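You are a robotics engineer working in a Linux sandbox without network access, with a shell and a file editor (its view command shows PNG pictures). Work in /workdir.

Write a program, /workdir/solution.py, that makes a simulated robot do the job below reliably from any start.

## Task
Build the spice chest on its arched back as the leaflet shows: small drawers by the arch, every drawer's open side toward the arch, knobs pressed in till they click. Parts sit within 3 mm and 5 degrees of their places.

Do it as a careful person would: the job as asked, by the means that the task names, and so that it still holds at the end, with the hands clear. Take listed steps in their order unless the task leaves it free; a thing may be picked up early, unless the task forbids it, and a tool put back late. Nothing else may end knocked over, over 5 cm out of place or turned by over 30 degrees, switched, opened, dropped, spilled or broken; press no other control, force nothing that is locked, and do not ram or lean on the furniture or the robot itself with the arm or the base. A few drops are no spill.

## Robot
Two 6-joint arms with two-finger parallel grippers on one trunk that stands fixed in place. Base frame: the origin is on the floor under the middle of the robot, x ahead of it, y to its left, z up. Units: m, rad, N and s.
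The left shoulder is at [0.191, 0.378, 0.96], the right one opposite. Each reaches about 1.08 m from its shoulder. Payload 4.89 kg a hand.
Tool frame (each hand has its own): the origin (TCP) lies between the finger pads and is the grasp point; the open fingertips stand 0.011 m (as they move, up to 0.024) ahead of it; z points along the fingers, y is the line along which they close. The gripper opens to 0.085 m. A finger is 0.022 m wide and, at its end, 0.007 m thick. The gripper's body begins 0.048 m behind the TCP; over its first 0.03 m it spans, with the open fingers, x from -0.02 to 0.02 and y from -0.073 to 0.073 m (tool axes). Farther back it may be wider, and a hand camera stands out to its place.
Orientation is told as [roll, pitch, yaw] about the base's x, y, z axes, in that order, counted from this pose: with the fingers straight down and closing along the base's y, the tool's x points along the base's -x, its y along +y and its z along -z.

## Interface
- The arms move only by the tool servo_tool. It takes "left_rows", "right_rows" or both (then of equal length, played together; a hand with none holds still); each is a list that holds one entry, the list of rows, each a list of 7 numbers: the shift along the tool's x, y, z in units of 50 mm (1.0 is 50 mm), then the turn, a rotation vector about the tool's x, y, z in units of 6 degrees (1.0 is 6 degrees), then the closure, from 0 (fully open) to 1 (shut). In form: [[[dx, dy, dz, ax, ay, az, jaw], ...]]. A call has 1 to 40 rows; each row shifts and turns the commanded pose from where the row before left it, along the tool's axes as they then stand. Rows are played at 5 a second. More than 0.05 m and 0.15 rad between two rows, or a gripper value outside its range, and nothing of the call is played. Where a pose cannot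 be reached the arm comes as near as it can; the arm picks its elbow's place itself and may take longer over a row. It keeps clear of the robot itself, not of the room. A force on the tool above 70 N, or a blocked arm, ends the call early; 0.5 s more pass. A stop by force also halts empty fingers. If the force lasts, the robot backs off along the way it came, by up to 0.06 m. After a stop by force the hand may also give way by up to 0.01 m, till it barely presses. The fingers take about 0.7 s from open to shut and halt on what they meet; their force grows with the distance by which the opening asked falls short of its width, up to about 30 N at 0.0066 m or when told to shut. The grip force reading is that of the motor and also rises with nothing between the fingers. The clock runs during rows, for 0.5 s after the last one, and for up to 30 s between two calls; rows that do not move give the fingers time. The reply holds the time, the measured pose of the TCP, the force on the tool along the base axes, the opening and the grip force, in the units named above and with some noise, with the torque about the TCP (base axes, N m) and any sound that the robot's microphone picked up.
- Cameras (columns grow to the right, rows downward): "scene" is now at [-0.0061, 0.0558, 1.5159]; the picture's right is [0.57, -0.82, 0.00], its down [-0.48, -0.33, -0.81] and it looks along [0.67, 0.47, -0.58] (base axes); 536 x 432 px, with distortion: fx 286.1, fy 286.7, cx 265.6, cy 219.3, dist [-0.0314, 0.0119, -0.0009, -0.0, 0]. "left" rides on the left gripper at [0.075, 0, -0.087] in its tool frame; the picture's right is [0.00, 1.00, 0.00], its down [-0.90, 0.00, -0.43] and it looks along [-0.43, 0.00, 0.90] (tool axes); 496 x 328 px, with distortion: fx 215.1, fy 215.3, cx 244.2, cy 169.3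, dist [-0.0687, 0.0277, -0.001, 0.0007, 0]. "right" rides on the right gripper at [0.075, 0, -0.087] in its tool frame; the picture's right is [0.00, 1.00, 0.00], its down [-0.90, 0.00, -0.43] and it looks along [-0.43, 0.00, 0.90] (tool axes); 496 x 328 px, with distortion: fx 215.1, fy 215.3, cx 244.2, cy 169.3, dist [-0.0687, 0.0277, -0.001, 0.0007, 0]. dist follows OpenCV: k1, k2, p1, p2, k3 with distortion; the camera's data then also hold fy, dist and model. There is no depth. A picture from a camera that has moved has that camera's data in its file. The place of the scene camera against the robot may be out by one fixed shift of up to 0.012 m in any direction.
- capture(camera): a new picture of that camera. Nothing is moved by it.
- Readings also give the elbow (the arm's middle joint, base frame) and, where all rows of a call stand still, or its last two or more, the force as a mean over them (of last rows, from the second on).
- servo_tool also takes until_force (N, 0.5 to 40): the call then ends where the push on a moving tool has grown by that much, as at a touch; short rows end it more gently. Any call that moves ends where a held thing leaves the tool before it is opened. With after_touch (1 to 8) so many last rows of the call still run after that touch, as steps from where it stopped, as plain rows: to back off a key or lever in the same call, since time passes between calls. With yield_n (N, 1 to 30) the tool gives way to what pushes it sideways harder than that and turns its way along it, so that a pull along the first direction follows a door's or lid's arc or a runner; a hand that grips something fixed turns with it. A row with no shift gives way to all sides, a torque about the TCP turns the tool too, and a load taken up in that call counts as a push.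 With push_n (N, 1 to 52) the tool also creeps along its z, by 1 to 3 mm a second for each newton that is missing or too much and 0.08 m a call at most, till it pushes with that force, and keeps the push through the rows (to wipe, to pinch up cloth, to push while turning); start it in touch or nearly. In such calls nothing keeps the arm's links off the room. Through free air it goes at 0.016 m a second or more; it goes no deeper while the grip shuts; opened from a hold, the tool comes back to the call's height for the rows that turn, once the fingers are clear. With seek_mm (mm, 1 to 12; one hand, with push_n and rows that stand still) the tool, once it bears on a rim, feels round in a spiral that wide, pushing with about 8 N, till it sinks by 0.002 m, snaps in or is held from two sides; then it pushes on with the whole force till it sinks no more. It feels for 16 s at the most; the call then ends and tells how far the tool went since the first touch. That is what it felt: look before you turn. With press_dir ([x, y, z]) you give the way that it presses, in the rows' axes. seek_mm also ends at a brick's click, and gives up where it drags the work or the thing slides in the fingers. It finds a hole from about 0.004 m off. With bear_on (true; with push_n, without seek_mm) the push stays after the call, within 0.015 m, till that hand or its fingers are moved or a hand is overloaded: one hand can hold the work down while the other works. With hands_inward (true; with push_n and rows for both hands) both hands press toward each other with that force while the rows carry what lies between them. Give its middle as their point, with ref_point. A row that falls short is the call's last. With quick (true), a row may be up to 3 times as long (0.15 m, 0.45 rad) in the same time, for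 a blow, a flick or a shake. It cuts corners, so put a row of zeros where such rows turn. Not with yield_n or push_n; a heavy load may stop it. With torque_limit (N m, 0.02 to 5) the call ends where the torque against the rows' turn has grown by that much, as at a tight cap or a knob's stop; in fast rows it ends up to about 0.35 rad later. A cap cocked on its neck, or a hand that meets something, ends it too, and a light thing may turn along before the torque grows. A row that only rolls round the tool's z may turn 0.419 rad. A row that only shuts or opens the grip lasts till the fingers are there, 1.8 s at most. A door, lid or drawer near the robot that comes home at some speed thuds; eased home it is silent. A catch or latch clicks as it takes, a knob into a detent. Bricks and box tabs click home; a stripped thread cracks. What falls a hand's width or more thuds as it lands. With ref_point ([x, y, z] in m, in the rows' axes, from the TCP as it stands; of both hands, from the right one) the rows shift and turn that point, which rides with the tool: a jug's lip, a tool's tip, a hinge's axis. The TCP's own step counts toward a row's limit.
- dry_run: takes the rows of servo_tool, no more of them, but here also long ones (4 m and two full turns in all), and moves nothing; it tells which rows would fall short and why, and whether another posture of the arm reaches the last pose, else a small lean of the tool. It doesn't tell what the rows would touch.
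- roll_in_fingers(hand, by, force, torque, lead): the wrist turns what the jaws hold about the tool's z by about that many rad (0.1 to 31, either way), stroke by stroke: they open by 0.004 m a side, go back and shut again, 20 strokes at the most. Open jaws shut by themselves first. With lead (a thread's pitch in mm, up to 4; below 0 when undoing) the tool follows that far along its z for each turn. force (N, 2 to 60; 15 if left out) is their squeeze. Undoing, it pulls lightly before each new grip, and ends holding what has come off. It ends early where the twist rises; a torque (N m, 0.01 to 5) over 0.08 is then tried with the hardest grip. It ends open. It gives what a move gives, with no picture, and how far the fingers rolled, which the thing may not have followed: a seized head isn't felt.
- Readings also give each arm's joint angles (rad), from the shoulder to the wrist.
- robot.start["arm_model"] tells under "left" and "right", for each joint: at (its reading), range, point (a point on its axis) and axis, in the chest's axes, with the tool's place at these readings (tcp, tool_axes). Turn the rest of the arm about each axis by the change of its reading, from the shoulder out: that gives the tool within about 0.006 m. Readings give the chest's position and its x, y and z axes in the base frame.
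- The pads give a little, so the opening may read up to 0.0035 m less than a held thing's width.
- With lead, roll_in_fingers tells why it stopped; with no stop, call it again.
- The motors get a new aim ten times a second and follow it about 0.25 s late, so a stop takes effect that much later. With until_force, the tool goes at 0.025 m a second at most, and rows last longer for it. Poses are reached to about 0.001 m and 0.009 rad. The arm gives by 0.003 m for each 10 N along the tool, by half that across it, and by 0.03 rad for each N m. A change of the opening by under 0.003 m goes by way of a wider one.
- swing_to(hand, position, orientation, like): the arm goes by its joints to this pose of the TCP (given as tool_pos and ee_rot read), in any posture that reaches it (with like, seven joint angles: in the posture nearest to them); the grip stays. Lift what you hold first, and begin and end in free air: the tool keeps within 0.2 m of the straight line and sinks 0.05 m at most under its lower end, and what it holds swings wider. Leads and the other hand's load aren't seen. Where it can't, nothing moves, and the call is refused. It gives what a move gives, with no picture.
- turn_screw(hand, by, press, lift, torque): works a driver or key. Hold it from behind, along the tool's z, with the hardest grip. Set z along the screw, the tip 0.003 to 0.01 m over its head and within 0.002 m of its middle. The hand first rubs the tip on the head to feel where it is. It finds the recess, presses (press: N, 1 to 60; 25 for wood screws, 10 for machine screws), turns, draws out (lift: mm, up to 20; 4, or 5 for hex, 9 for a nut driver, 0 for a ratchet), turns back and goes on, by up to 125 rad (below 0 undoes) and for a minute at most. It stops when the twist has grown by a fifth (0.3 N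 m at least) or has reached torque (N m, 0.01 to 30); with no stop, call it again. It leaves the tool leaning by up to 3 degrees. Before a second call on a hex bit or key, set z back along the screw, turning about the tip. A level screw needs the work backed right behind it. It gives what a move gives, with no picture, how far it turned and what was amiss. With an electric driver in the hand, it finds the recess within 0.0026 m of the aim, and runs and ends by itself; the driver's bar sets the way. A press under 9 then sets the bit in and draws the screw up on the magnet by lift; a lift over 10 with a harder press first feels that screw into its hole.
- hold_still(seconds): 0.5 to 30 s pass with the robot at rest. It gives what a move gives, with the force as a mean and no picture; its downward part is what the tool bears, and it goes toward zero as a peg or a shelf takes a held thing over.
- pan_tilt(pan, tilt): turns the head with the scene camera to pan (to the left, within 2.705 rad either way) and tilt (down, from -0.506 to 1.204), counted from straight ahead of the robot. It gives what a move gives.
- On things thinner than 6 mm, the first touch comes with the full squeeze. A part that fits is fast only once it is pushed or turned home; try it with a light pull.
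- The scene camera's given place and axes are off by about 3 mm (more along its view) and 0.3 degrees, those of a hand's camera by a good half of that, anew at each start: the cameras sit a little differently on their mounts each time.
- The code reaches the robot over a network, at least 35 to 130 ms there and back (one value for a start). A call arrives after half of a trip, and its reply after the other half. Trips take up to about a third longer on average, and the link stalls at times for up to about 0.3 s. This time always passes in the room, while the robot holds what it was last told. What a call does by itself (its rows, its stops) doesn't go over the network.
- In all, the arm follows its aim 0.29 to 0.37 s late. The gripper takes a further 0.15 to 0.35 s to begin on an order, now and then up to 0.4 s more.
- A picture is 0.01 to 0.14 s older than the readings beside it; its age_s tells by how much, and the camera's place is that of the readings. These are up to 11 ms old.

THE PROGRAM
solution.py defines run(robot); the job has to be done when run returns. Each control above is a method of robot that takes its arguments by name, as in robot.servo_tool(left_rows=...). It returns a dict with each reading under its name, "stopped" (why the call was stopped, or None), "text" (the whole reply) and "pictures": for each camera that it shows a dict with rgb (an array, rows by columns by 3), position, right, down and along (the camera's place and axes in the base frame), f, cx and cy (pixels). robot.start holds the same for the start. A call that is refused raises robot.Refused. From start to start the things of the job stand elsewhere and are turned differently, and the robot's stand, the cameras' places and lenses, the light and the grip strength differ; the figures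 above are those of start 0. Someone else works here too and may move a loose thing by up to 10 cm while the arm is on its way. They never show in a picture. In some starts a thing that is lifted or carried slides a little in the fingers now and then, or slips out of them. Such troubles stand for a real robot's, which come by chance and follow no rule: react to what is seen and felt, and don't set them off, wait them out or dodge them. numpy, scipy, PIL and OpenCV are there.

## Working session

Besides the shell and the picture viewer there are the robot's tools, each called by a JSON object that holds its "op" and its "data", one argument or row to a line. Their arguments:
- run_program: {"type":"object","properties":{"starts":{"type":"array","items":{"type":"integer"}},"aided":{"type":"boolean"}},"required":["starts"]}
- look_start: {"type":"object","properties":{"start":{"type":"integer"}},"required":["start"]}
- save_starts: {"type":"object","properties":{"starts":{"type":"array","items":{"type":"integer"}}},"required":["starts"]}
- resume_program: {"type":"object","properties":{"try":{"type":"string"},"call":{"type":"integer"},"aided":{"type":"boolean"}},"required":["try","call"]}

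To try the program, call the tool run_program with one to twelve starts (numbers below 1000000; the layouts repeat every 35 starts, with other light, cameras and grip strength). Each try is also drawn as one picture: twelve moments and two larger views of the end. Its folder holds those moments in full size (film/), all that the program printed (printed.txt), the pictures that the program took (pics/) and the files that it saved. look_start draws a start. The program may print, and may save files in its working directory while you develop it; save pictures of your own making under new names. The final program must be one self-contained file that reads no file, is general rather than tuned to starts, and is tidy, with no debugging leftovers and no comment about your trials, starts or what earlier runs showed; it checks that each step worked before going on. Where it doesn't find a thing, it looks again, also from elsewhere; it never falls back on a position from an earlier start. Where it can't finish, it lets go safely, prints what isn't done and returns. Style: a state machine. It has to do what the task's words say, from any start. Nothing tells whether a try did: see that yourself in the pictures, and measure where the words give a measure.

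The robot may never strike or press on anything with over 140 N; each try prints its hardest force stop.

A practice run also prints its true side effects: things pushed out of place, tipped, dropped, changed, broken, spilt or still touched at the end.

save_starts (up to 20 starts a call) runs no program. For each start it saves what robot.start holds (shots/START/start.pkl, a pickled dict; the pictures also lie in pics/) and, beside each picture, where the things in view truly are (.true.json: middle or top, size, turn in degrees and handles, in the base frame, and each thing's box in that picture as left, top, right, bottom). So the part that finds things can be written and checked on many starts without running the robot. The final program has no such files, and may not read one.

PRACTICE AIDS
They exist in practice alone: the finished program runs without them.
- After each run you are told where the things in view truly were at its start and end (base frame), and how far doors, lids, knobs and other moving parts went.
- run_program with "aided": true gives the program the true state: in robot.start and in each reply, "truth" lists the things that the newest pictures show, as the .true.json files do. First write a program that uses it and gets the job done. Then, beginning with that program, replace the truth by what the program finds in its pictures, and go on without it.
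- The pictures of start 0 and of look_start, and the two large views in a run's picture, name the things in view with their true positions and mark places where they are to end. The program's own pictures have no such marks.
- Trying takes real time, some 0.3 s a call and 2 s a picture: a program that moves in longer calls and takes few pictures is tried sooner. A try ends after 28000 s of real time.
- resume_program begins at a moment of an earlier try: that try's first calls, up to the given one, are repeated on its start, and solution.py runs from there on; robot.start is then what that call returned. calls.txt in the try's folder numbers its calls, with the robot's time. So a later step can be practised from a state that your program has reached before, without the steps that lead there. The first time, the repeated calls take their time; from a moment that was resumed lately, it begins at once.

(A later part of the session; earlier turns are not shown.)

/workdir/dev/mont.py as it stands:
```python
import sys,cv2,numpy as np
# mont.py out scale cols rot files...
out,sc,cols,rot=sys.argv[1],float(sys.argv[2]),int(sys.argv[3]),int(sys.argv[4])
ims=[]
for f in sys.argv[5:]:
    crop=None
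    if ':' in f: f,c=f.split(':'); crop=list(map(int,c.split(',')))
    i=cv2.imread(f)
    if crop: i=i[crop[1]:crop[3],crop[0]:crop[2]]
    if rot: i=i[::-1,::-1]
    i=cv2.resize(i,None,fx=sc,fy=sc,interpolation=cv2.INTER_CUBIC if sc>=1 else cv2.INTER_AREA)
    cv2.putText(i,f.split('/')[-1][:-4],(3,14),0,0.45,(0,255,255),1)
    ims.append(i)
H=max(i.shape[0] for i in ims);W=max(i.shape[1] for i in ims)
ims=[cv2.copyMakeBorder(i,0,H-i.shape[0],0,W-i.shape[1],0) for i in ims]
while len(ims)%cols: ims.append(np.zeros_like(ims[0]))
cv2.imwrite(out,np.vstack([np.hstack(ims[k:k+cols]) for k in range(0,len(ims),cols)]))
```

{"op": "run_program", "data": {
  "starts": [61,62,63,65,66,67,68,69,70,71,72,73]
}}

```text
start 61: the program ran to its end; ended at 838 s after 479 calls; force stops 0; side effects: none; picture: runs/026_start61/film.png
truly, at the start (base frame, m): arched chest back middle [0.776, 0.022, 0.75], turned 14.0 degrees; chest side middle [0.655, 0.262, 0.781], turned -180.0 degrees; chest side middle [0.7, 0.262, 0.781], turned -180.0 degrees; plain dovetailed board middle [0.745, 0.262, 0.781], turned -90.0 degrees; grooved dovetailed board middle [0.79, 0.262, 0.781], turned -90.0 degrees; chest shelf board middle [0.835, 0.262, 0.781], turned -90.0 degrees; chest divider middle [0.88, 0.307, 0.781], turned 0.0 degrees; chest divider middle [0.88, 0.217, 0.781], turned 0.0 degrees; wide spice drawer middle [0.664, -0.312, 0.775], turned -91.0 degrees; small spice drawer middle [0.77, -0.157, 0.775], turned -114.0 degrees; small spice drawer middle [0.744, -0.251, 0.775], turned 108.0 degrees; small spice drawer middle [0.762, -0.428, 0.775], turned 77.0 degrees; walnut drawer knob middle [0.908, -0.247, 0.755], turned 92.0 degrees; walnut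 drawer knob middle [0.962, -0.286, 0.755], turned -75.0 degrees; walnut drawer knob middle [0.958, -0.333, 0.755], turned -52.0 degrees; knob block middle [0.857, -0.262, 0.751], turned -90.0 degrees
truly, at the end (base frame, m): arched chest back middle [0.711, -0.014, 0.75], turned 13.0 degrees; chest side middle [0.813, -0.007, 0.784], turned -167.0 degrees; chest side middle [0.618, -0.053, 0.784], turned 13.0 degrees; plain dovetailed board middle [0.729, -0.091, 0.784], turned -167.0 degrees; grooved dovetailed board middle [0.701, 0.03, 0.784], turned 13.0 degrees; chest shelf board middle [0.715, -0.03, 0.784], turned 13.0 degrees; chest divider middle [0.74, 0.007, 0.784], turned 13.0 degrees; chest divider middle [0.676, -0.008, 0.784], turned 13.0 degrees; wide spice drawer middle [0.722, -0.059, 0.784], turned 13.0 degrees; small spice drawer middle [0.709, -0.001, 0.784], turned 13.0 degrees; small spice drawer middle [0.645, -0.015, 0.784], turned 13.0 degrees; small spice drawer middle [0.773, 0.014, 0.784], turned 13.0 degrees; walnut drawer knob middle [0.645, -0.015, 0.824], turned 92.0 degrees; walnut drawer knob middle [0.773, 0.014, 0.824], turned 81.0 degrees; walnut drawer knob middle [0.722, -0.059, 0.824], turned -85.0 degrees; walnut drawer knob middle [0.709, -0.001, 0.824], turned -63.0 degrees
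draw_near: the arched back is no longer where it was
carry: the left arm stopped in row 17 (left hand): the held thing left the tool; the commanded pose is now the measured one
inspect: the chest is not to be seen
carry: the right arm stopped in row 13 (right hand): the held thing left the tool; the commanded pose is now the measured one
The spice chest is built.

start 62: the program ran to its end; ended at 238 s after 127 calls; force stops 0; side effects: none; picture: runs/026_start62/film.png
truly, at the start (base frame, m): arched chest back middle [0.833, 0.029, 0.75], turned -86.0 degrees; chest side middle [0.655, 0.262, 0.781], turned -180.0 degrees; chest side middle [0.7, 0.262, 0.781], turned -180.0 degrees; plain dovetailed board middle [0.745, 0.262, 0.781], turned -90.0 degrees; grooved dovetailed board middle [0.79, 0.262, 0.781], turned -90.0 degrees; chest shelf board middle [0.835, 0.262, 0.781], turned -90.0 degrees; chest divider middle [0.88, 0.307, 0.781], turned 0.0 degrees; chest divider middle [0.88, 0.217, 0.781], turned 0.0 degrees; wide spice drawer middle [0.644, -0.221, 0.775], turned -87.0 degrees; small spice drawer middle [0.73, -0.137, 0.775], turned 154.0 degrees; small spice drawer middle [0.776, -0.234, 0.775], turned 171.0 degrees; small spice drawer middle [0.68, -0.375, 0.775], turned 5.0 degrees; walnut drawer knob middle [0.883, -0.141, 0.755], turned -145.0 degrees; walnut drawer knob middle [0.942, -0.226, 0.755], turned -118.0 degrees; walnut drawer knob middle [0.913, -0.291, 0.755], turned 179.0 degrees; walnut drawer knob middle [0.839, -0.337, 0.755], turned 157.0 degrees
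truly, at the end (base frame, m): arched chest back middle [0.787, 0.013, 0.75], turned -86.0 degrees; chest side middle [0.674, 0.26, 0.78], turned -180.0 degrees; chest side middle [0.705, 0.262, 0.782], turned 180.0 degrees; plain dovetailed board middle [0.745, 0.262, 0.781], turned -90.0 degrees; grooved dovetailed board middle [0.79, 0.262, 0.781], turned -90.0 degrees; chest shelf board middle [0.835, 0.262, 0.781], turned -90.0 degrees; chest divider middle [0.88, 0.307, 0.781], turned 0.0 degrees; chest divider middle [0.88, 0.217, 0.781], turned 0.0 degrees; wide spice drawer middle [0.644, -0.221, 0.775], turned -87.0 degrees; small spice drawer middle [0.765, -0.332, 0.775], turned 180.0 degrees; small spice drawer middle [0.776, -0.234, 0.775], turned 171.0 degrees; small spice drawer middle [0.68, -0.375, 0.775], turned 5.0 degrees; walnut drawer knob middle [0.942, -0.226, 0.755], turned -118.0 degrees; walnut drawer knob middle [0.913, -0.291, 0.755], turned 179.0 degrees
carry: the left arm stopped in row 8 (left hand): the held thing left the tool; the commanded pose is now the measured one
select: there is no way to grip the side
select: there is no way to grip the side
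select: there is no way to grip the side
select: there is no way to grip the side
select: there is no way to grip the side
select: there is no way to grip the side
select: there is no way to grip the side
select: there is no way to grip the side
select: there is no way to grip the side
Not done: 2 x side, 1 x plain dovetailed board, 1 x grooved dovetailed board, 1 x shelf, 2 x divider, 3 x small drawer, 1 x wide drawer, 4 x knob

start 63: the program ran to its end; ended at 845 s after 474 calls; force stops 0; side effects: none; picture: runs/026_start63/film.png
truly, at the start (base frame, m): arched chest back middle [0.78, 0.045, 0.75], turned -90.0 degrees; chest side middle [0.655, 0.312, 0.781], turned -180.0 degrees; chest side middle [0.7, 0.312, 0.781], turned -180.0 degrees; plain dovetailed board middle [0.745, 0.312, 0.781], turned -90.0 degrees; grooved dovetailed board middle [0.79, 0.312, 0.781], turned -90.0 degrees; chest shelf board middle [0.835, 0.312, 0.781], turned -90.0 degrees; chest divider middle [0.88, 0.357, 0.781], turned 0.0 degrees; chest divider middle [0.88, 0.267, 0.781], turned 0.0 degrees; wide spice drawer middle [0.67, -0.251, 0.775], turned -91.0 degrees; small spice drawer middle [0.636, 0.006, 0.775], turned -73.0 degrees; small spice drawer middle [0.763, -0.219, 0.775], turned -31.0 degrees; small spice drawer middle [0.698, -0.398, 0.775], turned 95.0 degrees; walnut drawer knob middle [0.935, -0.161, 0.755], turned 51.0 degrees; walnut drawer knob middle [0.845, -0.175, 0.767], turned -91.0 degrees; walnut drawer knob middle [0.906, -0.225, 0.755], turned -124.0 degrees; walnut drawer knob middle [0.859, -0.33, 0.755], turned 103.0 degrees
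truly, at the end (base frame, m): arched chest back middle [0.78, 0.044, 0.75], turned -89.0 degrees; chest side middle [0.764, -0.056, 0.784], turned 91.0 degrees; chest side middle [0.762, 0.144, 0.784], turned -89.0 degrees; plain dovetailed board middle [0.701, 0.043, 0.784], turned 91.0 degrees; grooved dovetailed board middle [0.825, 0.045, 0.784], turned -89.0 degrees; chest shelf board middle [0.763, 0.044, 0.784], turned -89.0 degrees; chest divider middle [0.793, 0.078, 0.784], turned 91.0 degrees; chest divider middle [0.793, 0.012, 0.784], turned -89.0 degrees; wide spice drawer middle [0.733, 0.045, 0.784], turned -89.0 degrees; small spice drawer middle [0.793, 0.11, 0.784], turned -89.0 degrees; small spice drawer middle [0.794, 0.045, 0.784], turned -90.0 degrees; small spice drawer middle [0.794, -0.021, 0.784], turned -89.0 degrees; walnut drawer knob middle [0.733, 0.045, 0.824], turned 53.0 degrees; walnut drawer knob middle [0.793, 0.11, 0.824], turned -92.0 degrees; walnut drawer knob middle [0.794, 0.045, 0.824], turned -124.0 degrees; walnut drawer knob middle [0.794, -0.021, 0.824], turned 104.0 degrees
The spice chest is built.

start 65: the program ran to its end; ended at 789 s after 436 calls; force stops 0; side effects: none; picture: runs/026_start65/film.png
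truly, at the start (base frame, m): arched chest back middle [0.769, 0.072, 0.75], turned -91.0 degrees; chest side middle [0.655, 0.312, 0.781], turned -180.0 degrees; chest side middle [0.7, 0.312, 0.781], turned -180.0 degrees; plain dovetailed board middle [0.745, 0.312, 0.781], turned -90.0 degrees; grooved dovetailed board middle [0.79, 0.312, 0.781], turned -90.0 degrees; chest shelf board middle [0.835, 0.312, 0.781], turned -90.0 degrees; chest divider middle [0.88, 0.357, 0.781], turned 0.0 degrees; chest divider middle [0.88, 0.267, 0.781], turned 0.0 degrees; wide spice drawer middle [0.663, -0.163, 0.775], turned -79.0 degrees; small spice drawer middle [0.77, -0.12, 0.775], turned -124.0 degrees; small spice drawer middle [0.773, -0.237, 0.775], turned 78.0 degrees; small spice drawer middle [0.731, -0.343, 0.775], turned 99.0 degrees; walnut drawer knob middle [0.857, -0.092, 0.748], turned 16.0 degrees; walnut drawer knob middle [0.901, -0.236, 0.755], turned 12.0 degrees; walnut drawer knob middle [0.933, -0.295, 0.755], turned -180.0 degrees; walnut drawer knob middle [0.858, -0.35, 0.755], turned 76.0 degrees
truly, at the end (base frame, m): arched chest back middle [0.769, 0.072, 0.75], turned -91.0 degrees; chest side middle [0.75, -0.028, 0.784], turned 89.0 degrees; chest side middle [0.754, 0.172, 0.784], turned -91.0 degrees; plain dovetailed board middle [0.69, 0.074, 0.784], turned -91.0 degrees; grooved dovetailed board middle [0.814, 0.071, 0.784], turned -91.0 degrees; chest shelf board middle [0.752, 0.072, 0.784], turned -91.0 degrees; chest divider middle [0.783, 0.104, 0.784], turned -91.0 degrees; chest divider middle [0.782, 0.039, 0.784], turned 89.0 degrees; wide spice drawer middle [0.722, 0.073, 0.784], turned -91.0 degrees; small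 spice drawer middle [0.782, 0.007, 0.784], turned -92.0 degrees; small spice drawer middle [0.783, 0.072, 0.784], turned -91.0 degrees; small spice drawer middle [0.784, 0.136, 0.784], turned -91.0 degrees; walnut drawer knob middle [0.784, 0.136, 0.824], turned 9.0 degrees; walnut drawer knob middle [0.782, 0.007, 0.824], turned 11.0 degrees; walnut drawer knob middle [0.783, 0.072, 0.824], turned 178.0 degrees; walnut drawer knob middle [0.722, 0.073, 0.824], turned 76.0 degrees
The spice chest is built.

start 66: the program ran to its end; ended at 827 s after 450 calls; force stops 0; side effects: none; picture: runs/026_start66/film.png
truly, at the start (base frame, m): arched chest back middle [0.823, 0.121, 0.75], turned -85.0 degrees; chest side middle [0.655, 0.362, 0.781], turned -180.0 degrees; chest side middle [0.7, 0.362, 0.781], turned -180.0 degrees; plain dovetailed board middle [0.745, 0.362, 0.781], turned -90.0 degrees; grooved dovetailed board middle [0.79, 0.362, 0.781], turned -90.0 degrees; chest shelf board middle [0.835, 0.362, 0.781], turned -90.0 degrees; chest divider middle [0.88, 0.407, 0.781], turned 0.0 degrees; chest divider middle [0.88, 0.317, 0.781], turned 0.0 degrees; wide spice drawer middle [0.644, -0.162, 0.775], turned -86.0 degrees; small spice drawer middle [0.736, -0.068, 0.775], turned 27.0 degrees; small spice drawer middle [0.752, -0.185, 0.775], turned 116.0 degrees; small spice drawer middle [0.733, -0.329, 0.775], turned 102.0 degrees; walnut drawer knob middle [0.962, -0.114, 0.755], turned 135.0 degrees; walnut drawer knob middle [0.911, -0.154, 0.755], turned -134.0 degrees; walnut drawer knob middle [0.819, -0.201, 0.755], turned 70.0 degrees; walnut drawer knob middle [0.936, -0.276, 0.755], turned 15.0 degrees
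truly, at the end (base frame, m): arched chest back middle [0.704, 0.106, 0.75], turned -84.0 degrees; chest side middle [0.698, 0.005, 0.784], turned 96.0 degrees; chest side middle [0.676, 0.204, 0.784], turned -84.0 degrees; plain dovetailed board middle [0.626, 0.098, 0.784], turned -84.0 degrees; grooved dovetailed board middle [0.749, 0.112, 0.784], turned -84.0 degrees; chest shelf board middle [0.687, 0.105, 0.784], turned -83.0 degrees; chest divider middle [0.713, 0.141, 0.784], turned -83.0 degrees; chest divider middle [0.721, 0.075, 0.784], turned -83.0 degrees; wide spice drawer middle [0.657, 0.101, 0.784], turned -83.0 degrees; small spice drawer middle [0.711, 0.173, 0.784], turned -84.0 degrees; small spice drawer middle [0.724, 0.042, 0.784], turned -83.0 degrees; small spice drawer middle [0.717, 0.109, 0.784], turned -83.0 degrees; walnut drawer knob middle [0.657, 0.101, 0.824], turned 119.0 degrees; walnut drawer knob middle [0.724, 0.042, 0.824], turned -120.0 degrees; walnut drawer knob middle [0.711, 0.173, 0.824], turned 76.0 degrees; walnut drawer knob middle [0.717, 0.109, 0.824], turned 21.0 degrees
pick: the fingers did not close on the small drawer
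The spice chest is built.

start 67: the program ran to its end; ended at 849 s after 444 calls; force stops 0; side effects: none; picture: runs/026_start67/film.png
truly, at the start (base frame, m): arched chest back middle [0.803, -0.037, 0.75], turned -70.0 degrees; chest side middle [0.655, 0.212, 0.781], turned -180.0 degrees; chest side middle [0.7, 0.212, 0.781], turned -180.0 degrees; plain dovetailed board middle [0.745, 0.212, 0.781], turned -90.0 degrees; grooved dovetailed board middle [0.79, 0.212, 0.781], turned -90.0 degrees; chest shelf board middle [0.835, 0.212, 0.781], turned -90.0 degrees; chest divider middle [0.88, 0.257, 0.781], turned 0.0 degrees; chest divider middle [0.88, 0.167, 0.781], turned 0.0 degrees; wide spice drawer middle [0.678, -0.324, 0.775], turned -81.0 degrees; small spice drawer middle [0.784, -0.219, 0.775], turned -100.0 degrees; small spice drawer middle [0.775, -0.358, 0.775], turned 87.0 degrees; small spice drawer middle [0.81, -0.52, 0.775], turned -9.0 degrees; walnut drawer knob middle [0.934, -0.215, 0.755], turned 95.0 degrees; walnut drawer knob middle [0.859, -0.277, 0.767], turned -90.0 degrees; walnut drawer knob middle [0.817, -0.321, 0.748], turned 75.0 degrees; walnut drawer knob middle [0.916, -0.395, 0.755], turned 162.0 degrees
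truly, at the end (base frame, m): arched chest back middle [0.727, -0.036, 0.75], turned -71.0 degrees; chest side middle [0.744, -0.135, 0.784], turned 109.0 degrees; chest side middle [0.678, 0.053, 0.784], turned -70.0 degrees; plain dovetailed board middle [0.652, -0.062, 0.784], turned 109.0 degrees; grooved dovetailed board middle [0.769, -0.02, 0.784], turned -71.0 degrees; chest shelf board middle [0.711, -0.041, 0.784], turned -71.0 degrees; chest divider middle [0.75, -0.061, 0.784], turned 109.0 degrees; chest divider middle [0.729, 0.0, 0.784], turned 110.0 degrees; wide spice drawer middle [0.683, -0.051, 0.784], turned -71.0 degrees; small spice drawer middle [0.761, -0.092, 0.784], turned -70.0 degrees; small spice drawer middle [0.718, 0.031, 0.784], turned -71.0 degrees; small spice drawer middle [0.74, -0.03, 0.784], turned -71.0 degrees; walnut drawer knob middle [0.683, -0.051, 0.824], turned 93.0 degrees; walnut drawer knob middle [0.761, -0.092, 0.824], turned -91.0 degrees; walnut drawer knob middle [0.718, 0.031, 0.824], turned -15.0 degrees; walnut drawer knob middle [0.74, -0.03, 0.824], turned 158.0 degrees
carry: the left arm stopped in row 8 (left hand): the held thing left the tool; the commanded pose is now the measured one
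The spice chest is built.

start 68: the program ran to its end; ended at 759 s after 427 calls; force stops 0; side effects: none; picture: runs/026_start68/film.png
truly, at the start (base frame, m): arched chest back middle [0.738, 0.023, 0.75], turned -15.0 degrees; chest side middle [0.655, 0.262, 0.781], turned -180.0 degrees; chest side middle [0.7, 0.262, 0.781], turned -180.0 degrees; plain dovetailed board middle [0.745, 0.262, 0.781], turned -90.0 degrees; grooved dovetailed board middle [0.79, 0.262, 0.781], turned -90.0 degrees; chest shelf board middle [0.835, 0.262, 0.781], turned -90.0 degrees; chest divider middle [0.88, 0.307, 0.781], turned 0.0 degrees; chest divider middle [0.88, 0.217, 0.781], turned 0.0 degrees; wide spice drawer middle [0.675, -0.319, 0.775], turned -86.0 degrees; small spice drawer middle [0.684, -0.158, 0.775], turned -125.0 degrees; small spice drawer middle [0.748, -0.265, 0.775], turned 85.0 degrees; small spice drawer middle [0.756, -0.387, 0.775], turned -101.0 degrees; walnut drawer knob middle [0.906, -0.2, 0.755], turned 47.0 degrees; walnut drawer knob middle [0.97, -0.23, 0.755], turned 148.0 degrees; walnut drawer knob middle [0.901, -0.291, 0.755], turned 45.0 degrees; walnut drawer knob middle [0.879, -0.352, 0.755], turned 131.0 degrees
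truly, at the end (base frame, m): arched chest back middle [0.737, 0.021, 0.75], turned -14.0 degrees; chest side middle [0.83, -0.02, 0.784], turned 166.0 degrees; chest side middle [0.636, 0.03, 0.784], turned -14.0 degrees; plain dovetailed board middle [0.717, -0.056, 0.784], turned -14.0 degrees; grooved dovetailed board middle [0.748, 0.065, 0.784], turned -14.0 degrees; chest shelf board middle [0.733, 0.005, 0.784], turned -14.0 degrees; chest divider middle [0.771, 0.026, 0.784], turned -14.0 degrees; chest divider middle [0.708, 0.043, 0.784], turned 166.0 degrees; wide spice drawer middle [0.725, -0.025, 0.784], turned -14.0 degrees; small spice drawer middle [0.678, 0.051, 0.784], turned -14.0 degrees; small spice drawer middle [0.805, 0.019, 0.784], turned -14.0 degrees; small spice drawer middle [0.74, 0.035, 0.784], turned -14.0 degrees; walnut drawer knob middle [0.74, 0.035, 0.824], turned 56.0 degrees; walnut drawer knob middle [0.725, -0.025, 0.824], turned 156.0 degrees; walnut drawer knob middle [0.805, 0.019, 0.824], turned 54.0 degrees; walnut drawer knob middle [0.678, 0.051, 0.824], turned 138.0 degrees
The spice chest is built.

start 69: the program ran to its end; ended at 833 s after 457 calls; force stops 0; side effects: none; picture: runs/026_start69/film.png
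truly, at the start (base frame, m): arched chest back middle [0.807, 0.007, 0.75], turned -89.0 degrees; chest side middle [0.655, 0.262, 0.781], turned -180.0 degrees; chest side middle [0.7, 0.262, 0.781], turned -180.0 degrees; plain dovetailed board middle [0.745, 0.262, 0.781], turned -90.0 degrees; grooved dovetailed board middle [0.79, 0.262, 0.781], turned -90.0 degrees; chest shelf board middle [0.835, 0.262, 0.781], turned -90.0 degrees; chest divider middle [0.88, 0.307, 0.781], turned 0.0 degrees; chest divider middle [0.88, 0.217, 0.781], turned 0.0 degrees; wide spice drawer middle [0.659, -0.233, 0.775], turned -92.0 degrees; small spice drawer middle [0.768, -0.166, 0.775], turned 139.0 degrees; small spice drawer middle [0.759, -0.291, 0.775], turned 108.0 degrees; small spice drawer middle [0.77, -0.447, 0.775], turned 145.0 degrees; walnut drawer knob middle [0.915, -0.185, 0.755], turned -97.0 degrees; walnut drawer knob middle [0.753, -0.247, 0.748], turned 92.0 degrees; walnut drawer knob middle [0.902, -0.31, 0.755], turned -103.0 degrees; knob block middle [0.857, -0.262, 0.751], turned -90.0 degrees
truly, at the end (base frame, m): arched chest back middle [0.72, 0.006, 0.75], turned -89.0 degrees; chest side middle [0.704, -0.095, 0.784], turned 91.0 degrees; chest side middle [0.701, 0.105, 0.784], turned -89.0 degrees; plain dovetailed board middle [0.64, 0.005, 0.784], turned -89.0 degrees; grooved dovetailed board middle [0.765, 0.006, 0.784], turned -89.0 degrees; chest shelf board middle [0.703, 0.005, 0.784], turned -89.0 degrees; chest divider middle [0.734, -0.027, 0.784], turned -89.0 degrees; chest divider middle [0.733, 0.038, 0.784], turned -90.0 degrees; wide spice drawer middle [0.673, 0.004, 0.784], turned -89.0 degrees; small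 spice drawer middle [0.735, -0.06, 0.784], turned -89.0 degrees; small spice drawer middle [0.733, 0.071, 0.784], turned -89.0 degrees; small spice drawer middle [0.734, 0.005, 0.784], turned -89.0 degrees; walnut drawer knob middle [0.673, 0.004, 0.824], turned -98.0 degrees; walnut drawer knob middle [0.733, 0.071, 0.824], turned 80.0 degrees; walnut drawer knob middle [0.734, 0.005, 0.824], turned -102.0 degrees; walnut drawer knob middle [0.735, -0.06, 0.824], turned 137.0 degrees
The spice chest is built.

start 70: the program ran to its end; ended at 901 s after 501 calls; force stops 0; side effects: none; picture: runs/026_start70/film.png
truly, at the start (base frame, m): arched chest back middle [0.61, 0.476, 0.75], turned 50.0 degrees; chest side middle [0.349, 0.578, 0.781], turned -135.0 degrees; chest side middle [0.38, 0.61, 0.781], turned -135.0 degrees; plain dovetailed board middle [0.412, 0.641, 0.781], turned -45.0 degrees; grooved dovetailed board middle [0.444, 0.673, 0.781], turned -45.0 degrees; chest shelf board middle [0.476, 0.705, 0.781], turned -45.0 degrees; chest divider middle [0.476, 0.769, 0.781], turned 45.0 degrees; chest divider middle [0.54, 0.705, 0.781], turned 45.0 degrees; wide spice drawer middle [0.771, 0.153, 0.775], turned 116.0 degrees; small spice drawer middle [0.682, 0.311, 0.775], turned 74.0 degrees; small spice drawer middle [0.786, 0.293, 0.775], turned 126.0 degrees; small spice drawer middle [0.938, 0.171, 0.775], turned -26.0 degrees; walnut drawer knob middle [0.863, 0.466, 0.755], turned -72.0 degrees; walnut drawer knob middle [0.835, 0.317, 0.748], turned -45.0 degrees; walnut drawer knob middle [0.979, 0.262, 0.755], turned -82.0 degrees
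truly, at the end (base frame, m): arched chest back middle [0.61, 0.476, 0.75], turned 50.0 degrees; chest side middle [0.558, 0.389, 0.784], turned 50.0 degrees; chest side middle [0.688, 0.541, 0.784], turned -130.0 degrees; plain dovetailed board middle [0.671, 0.425, 0.784], turned -131.0 degrees; grooved dovetailed board middle [0.575, 0.505, 0.784], turned 49.0 degrees; chest shelf board middle [0.623, 0.464, 0.784], turned 49.0 degrees; chest divider middle [0.578, 0.459, 0.784], turned -130.0 degrees; chest divider middle [0.621, 0.508, 0.784], turned -130.0 degrees; wide spice drawer middle [0.647, 0.445, 0.784], turned 49.0 degrees; small spice drawer middle [0.556, 0.435, 0.784], turned 50.0 degrees; small spice drawer middle [0.642, 0.533, 0.784], turned 50.0 degrees; small spice drawer middle [0.598, 0.485, 0.784], turned 49.0 degrees; walnut drawer knob middle [0.598, 0.485, 0.824], turned -88.0 degrees; walnut drawer knob middle [0.647, 0.445, 0.824], turned -74.0 degrees; walnut drawer knob middle [0.642, 0.533, 0.824], turned 56.0 degrees; walnut drawer knob middle [0.556, 0.435, 0.824], turned -54.0 degrees
carry: there is no free way for the left arm
The spice chest is built.

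start 71: the program ran to its end; ended at 821 s after 454 calls; force stops 0; side effects: none; picture: runs/026_start71/film.png
truly, at the start (base frame, m): arched chest back middle [0.89, -0.028, 0.75], turned -93.0 degrees; chest side middle [0.705, 0.212, 0.781], turned -180.0 degrees; chest side middle [0.75, 0.212, 0.781], turned -180.0 degrees; plain dovetailed board middle [0.795, 0.212, 0.781], turned -90.0 degrees; grooved dovetailed board middle [0.84, 0.212, 0.781], turned -90.0 degrees; chest shelf board middle [0.885, 0.212, 0.781], turned -90.0 degrees; chest divider middle [0.93, 0.257, 0.781], turned 0.0 degrees; chest divider middle [0.93, 0.167, 0.781], turned 0.0 degrees; wide spice drawer middle [0.697, -0.328, 0.775], turned -98.0 degrees; small spice drawer middle [0.694, -0.13, 0.775], turned -69.0 degrees; small spice drawer middle [0.863, -0.188, 0.775], turned -81.0 degrees; small spice drawer middle [0.698, -0.508, 0.775], turned -95.0 degrees; walnut drawer knob middle [0.991, -0.241, 0.755], turned -110.0 degrees; walnut drawer knob middle [0.953, -0.273, 0.755], turned -77.0 degrees; walnut drawer knob middle [0.859, -0.381, 0.755], turned -34.0 degrees; walnut drawer knob middle [0.936, -0.426, 0.755], turned -75.0 degrees
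truly, at the end (base frame, m): arched chest back middle [0.74, -0.029, 0.75], turned -93.0 degrees; chest side middle [0.716, -0.128, 0.784], turned 87.0 degrees; chest side middle [0.729, 0.072, 0.784], turned -93.0 degrees; plain dovetailed board middle [0.66, -0.024, 0.784], turned -93.0 degrees; grooved dovetailed board middle [0.785, -0.031, 0.784], turned -94.0 degrees; chest shelf board middle [0.722, -0.027, 0.784], turned -93.0 degrees; chest divider middle [0.755, 0.003, 0.784], turned 87.0 degrees; chest divider middle [0.752, -0.062, 0.784], turned 87.0 degrees; wide spice drawer middle [0.692, -0.025, 0.784], turned -93.0 degrees; small spice drawer middle [0.748, -0.094, 0.784], turned -93.0 degrees; small spice drawer middle [0.754, -0.029, 0.784], turned -93.0 degrees; small spice drawer middle [0.757, 0.035, 0.784], turned -93.0 degrees; walnut drawer knob middle [0.692, -0.025, 0.824], turned -113.0 degrees; walnut drawer knob middle [0.754, -0.029, 0.824], turned -81.0 degrees; walnut drawer knob middle [0.757, 0.035, 0.824], turned -38.0 degrees; walnut drawer knob middle [0.748, -0.094, 0.824], turned -79.0 degrees
set_down: the right arm stopped in row 22 (right hand): the held thing left the tool; the commanded pose is now the measured one
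The spice chest is built.

start 72: the program ran to its end; ended at 837 s after 458 calls; force stops 0; side effects: none; picture: runs/026_start72/film.png
truly, at the start (base frame, m): arched chest back middle [0.892, -0.006, 0.75], turned -76.0 degrees; chest side middle [0.705, 0.262, 0.781], turned -180.0 degrees; chest side middle [0.75, 0.262, 0.781], turned -180.0 degrees; plain dovetailed board middle [0.795, 0.262, 0.781], turned -90.0 degrees; grooved dovetailed board middle [0.84, 0.262, 0.781], turned -90.0 degrees; chest shelf board middle [0.885, 0.262, 0.781], turned -90.0 degrees; chest divider middle [0.93, 0.307, 0.781], turned 0.0 degrees; chest divider middle [0.93, 0.217, 0.781], turned 0.0 degrees; wide spice drawer middle [0.707, -0.241, 0.775], turned -103.0 degrees; small spice drawer middle [0.807, -0.186, 0.775], turned -96.0 degrees; small spice drawer middle [0.823, -0.277, 0.775], turned 120.0 degrees; small spice drawer middle [0.824, -0.389, 0.775], turned -85.0 degrees; walnut drawer knob middle [0.95, -0.211, 0.755], turned -75.0 degrees; walnut drawer knob middle [0.952, -0.263, 0.755], turned -123.0 degrees; walnut drawer knob middle [0.907, -0.285, 0.767], turned -90.0 degrees; walnut drawer knob middle [0.888, -0.4, 0.755], turned -95.0 degrees
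truly, at the end (base frame, m): arched chest back middle [0.755, 0.01, 0.75], turned -76.0 degrees; chest side middle [0.763, -0.091, 0.784], turned 104.0 degrees; chest side middle [0.714, 0.103, 0.784], turned -76.0 degrees; plain dovetailed board middle [0.678, -0.01, 0.784], turned 104.0 degrees; grooved dovetailed board middle [0.798, 0.021, 0.784], turned -76.0 degrees; chest shelf board middle [0.738, 0.006, 0.784], turned -76.0 degrees; chest divider middle [0.776, -0.019, 0.784], turned -76.0 degrees; chest divider middle [0.759, 0.045, 0.784], turned 104.0 degrees; wide spice drawer middle [0.71, -0.002, 0.784], turned -76.0 degrees; small spice drawer middle [0.752, 0.077, 0.784], turned -76.0 degrees; small spice drawer middle [0.784, -0.051, 0.784], turned -76.0 degrees; small spice drawer middle [0.768, 0.013, 0.784], turned -76.0 degrees; walnut drawer knob middle [0.768, 0.013, 0.824], turned -85.0 degrees; walnut drawer knob middle [0.71, -0.002, 0.824], turned -132.0 degrees; walnut drawer knob middle [0.784, -0.051, 0.824], turned -98.0 degrees; walnut drawer knob middle [0.752, 0.077, 0.824], turned -103.0 degrees
carry: the right arm stopped in row 8 (right hand): the held thing left the tool; the commanded pose is now the measured one
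The spice chest is built.

start 73: the program ran to its end; ended at 862 s after 483 calls; force stops 0; side effects: none; picture: runs/026_start73/film.png
truly, at the start (base frame, m): arched chest back middle [0.888, 0.063, 0.75], turned -3.0 degrees; chest side middle [0.705, 0.312, 0.781], turned -180.0 degrees; chest side middle [0.75, 0.312, 0.781], turned -180.0 degrees; plain dovetailed board middle [0.795, 0.312, 0.781], turned -90.0 degrees; grooved dovetailed board middle [0.84, 0.312, 0.781], turned -90.0 degrees; chest shelf board middle [0.885, 0.312, 0.781], turned -90.0 degrees; chest divider middle [0.93, 0.357, 0.781], turned 0.0 degrees; chest divider middle [0.93, 0.267, 0.781], turned 0.0 degrees; wide spice drawer middle [0.702, -0.193, 0.775], turned -96.0 degrees; small spice drawer middle [0.703, 0.006, 0.775], turned -81.0 degrees; small spice drawer middle [0.821, -0.192, 0.775], turned 177.0 degrees; small spice drawer middle [0.802, -0.338, 0.775], turned 152.0 degrees; walnut drawer knob middle [0.965, -0.111, 0.755], turned 159.0 degrees; walnut drawer knob middle [0.977, -0.16, 0.755], turned -118.0 degrees; walnut drawer knob middle [0.865, -0.27, 0.755], turned 96.0 degrees; walnut drawer knob middle [0.938, -0.348, 0.755], turned -9.0 degrees
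truly, at the end (base frame, m): arched chest back middle [0.769, 0.076, 0.75], turned -3.0 degrees; chest side middle [0.868, 0.054, 0.784], turned 177.0 degrees; chest side middle [0.668, 0.065, 0.784], turned -3.0 degrees; plain dovetailed board middle [0.764, -0.002, 0.784], turned -3.0 degrees; grooved dovetailed board middle [0.771, 0.122, 0.784], turned -3.0 degrees; chest shelf board middle [0.768, 0.06, 0.784], turned -3.0 degrees; chest divider middle [0.737, 0.091, 0.784], turned -3.0 degrees; chest divider middle [0.802, 0.088, 0.784], turned 177.0 degrees; wide spice drawer middle [0.765, 0.029, 0.784], turned -3.0 degrees; small spice drawer middle [0.769, 0.09, 0.784], turned -3.0 degrees; small spice drawer middle [0.834, 0.087, 0.784], turned -3.0 degrees; small spice drawer middle [0.704, 0.093, 0.784], turned -3.0 degrees; walnut drawer knob middle [0.769, 0.09, 0.824], turned 157.0 degrees; walnut drawer knob middle [0.765, 0.029, 0.824], turned -122.0 degrees; walnut drawer knob middle [0.704, 0.093, 0.824], turned 93.0 degrees; walnut drawer knob middle [0.834, 0.087, 0.824], turned -13.0 degrees
pick: the small drawer is no longer where it was
The spice chest is built.
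```

View /workdir/runs/026_start62/film.png

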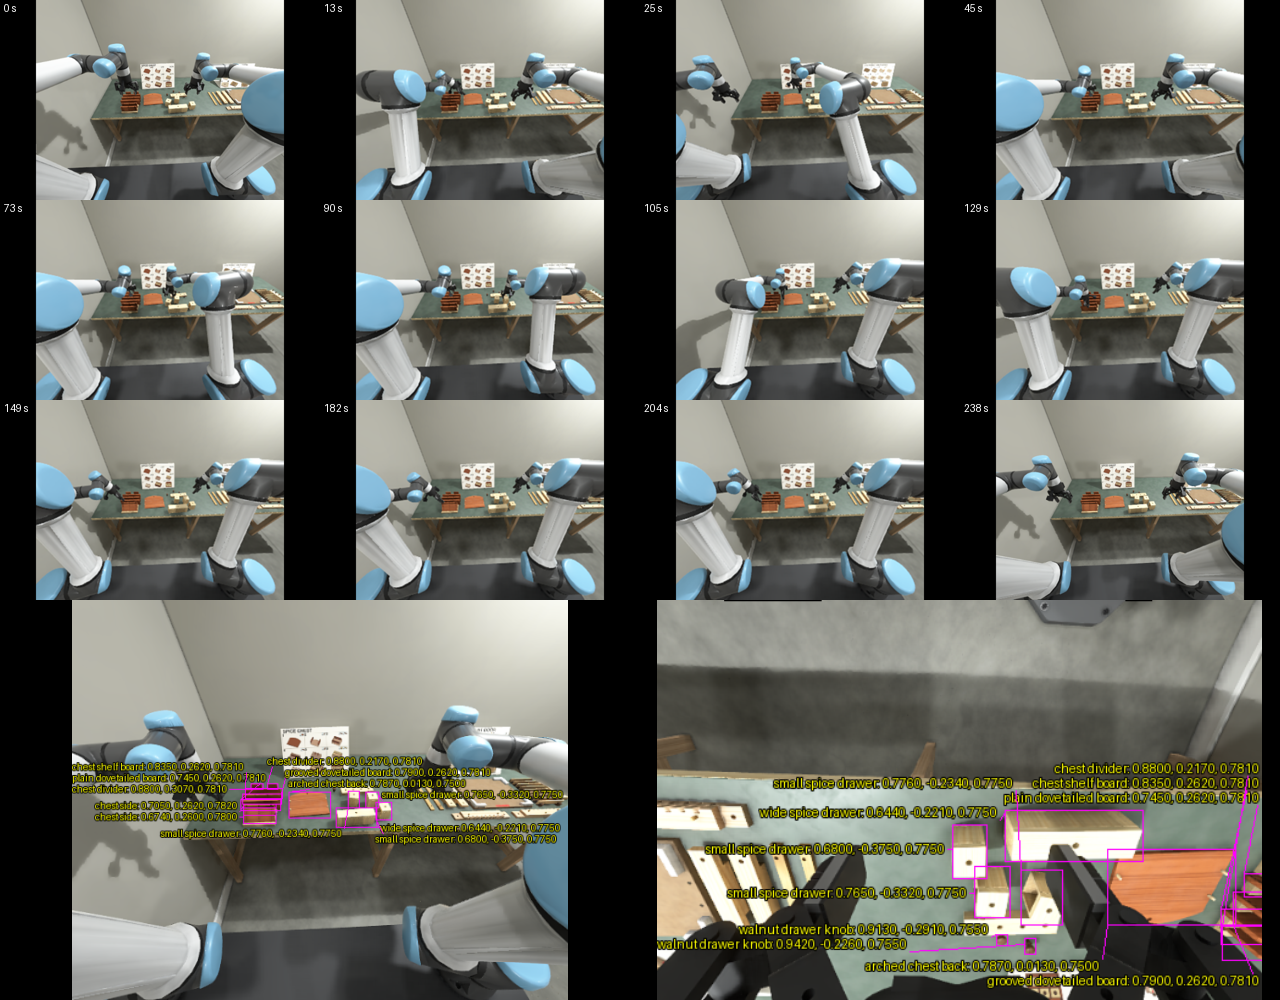

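```bash
cd /workdir && ls runs/026_start62 runs/026_start62/pics | head -70 && sed -n 50,130p runs/026_start62/calls.txt | cut -c1-110
```

```text
runs/026_start62:
calls.txt
film
film.png
pics
printed.txt
solution.py

runs/026_start62/pics:
000_left.json
000_left.png
000_right.json
000_right.png
000_scene.json
000_scene.png
001_scene.json
001_scene.png
003_left.json
003_left.png
005_right.json
005_right.png
008_left.json
008_left.png
010_left.json
010_left.png
014_left.json
014_left.png
017_left.json
017_left.png
021_right.json
021_right.png
023_right.json
023_right.png
026_right.json
026_right.png
028_right.json
028_right.png
032_left.json
032_left.png
034_left.json
034_left.png
037_left.json
037_left.png
040_right.json
040_right.png
042_right.json
042_right.png
044_right.json
044_right.png
047_right.json
047_right.png
061_right.json
061_right.png
064_right.json
064_right.png
066_right.json
066_right.png
069_left.json
069_left.png
080_left.json
080_left.png
091_left.json
091_left.png
093_left.json
093_left.png
095_left.json
095_left.png
098_left.json
098_left.png
100_left.json
50 96.0 s servo_tool
51 96.1 s capture
52 98.2 s servo_tool
53 98.3 s capture
54 104.9 s servo_tool
55 105.0 s capture
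56 106.2 s servo_tool
57 107.7 s servo_tool
58 108.6 s servo_tool
59 110.9 s servo_tool
60 112.6 s servo_tool
61 114.1 s servo_tool
62 115.8 s servo_tool
63 122.5 s servo_tool
64 122.6 s capture
65 123.9 s servo_tool
66 126.2 s servo_tool
67 128.0 s servo_tool
68 129.5 s servo_tool
69 131.8 s servo_tool
70 133.3 s servo_tool
71 135.2 s servo_tool
72 140.1 s servo_tool
73 140.2 s capture
74 142.3 s servo_tool
75 142.5 s capture
76 144.6 s servo_tool
77 144.7 s capture
78 149.0 s servo_tool
79 149.0 s capture
80 151.2 s servo_tool
81 151.3 s capture
82 153.4 s servo_tool
83 153.5 s capture
84 160.1 s servo_tool
85 160.2 s capture
86 162.3 s servo_tool
87 162.4 s capture
88 164.5 s servo_tool
89 164.6 s capture
90 172.0 s servo_tool
91 172.1 s capture
92 174.2 s servo_tool
93 174.3 s capture
94 176.4 s servo_tool
95 176.5 s capture
96 182.3 s servo_tool
97 182.3 s capture
98 184.5 s servo_tool
99 184.6 s capture
100 186.7 s servo_tool
101 186.8 s capture
102 192.7 s servo_tool
103 192.8 s capture
104 194.9 s servo_tool
105 195.0 s capture
106 197.1 s servo_tool
107 197.2 s capture
108 204.5 s servo_tool
109 204.6 s capture
110 206.7 s servo_tool
111 206.9 s capture
112 209.1 s servo_tool
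113 209.1 s capture
114 214.8 s servo_tool
115 214.9 s capture
116 217.0 s servo_tool
117 217.1 s capture
118 219.2 s servo_tool
119 219.3 s capture
120 224.7 s servo_tool
121 224.8 s capture
122 226.9 s servo_tool
123 227.0 s capture
124 229.2 s servo_tool
125 229.2 s capture
126 234.8 s servo_tool
127 237.5 s servo_tool
```

```bash
cd /workdir && P=runs/026_start62/pics; python3 dev/mont.py v/a.png 1.3 2 0 $P/080_left.png $P/091_left.png $P/093_left.png $P/095_left.png
```

```text
(no output)
```

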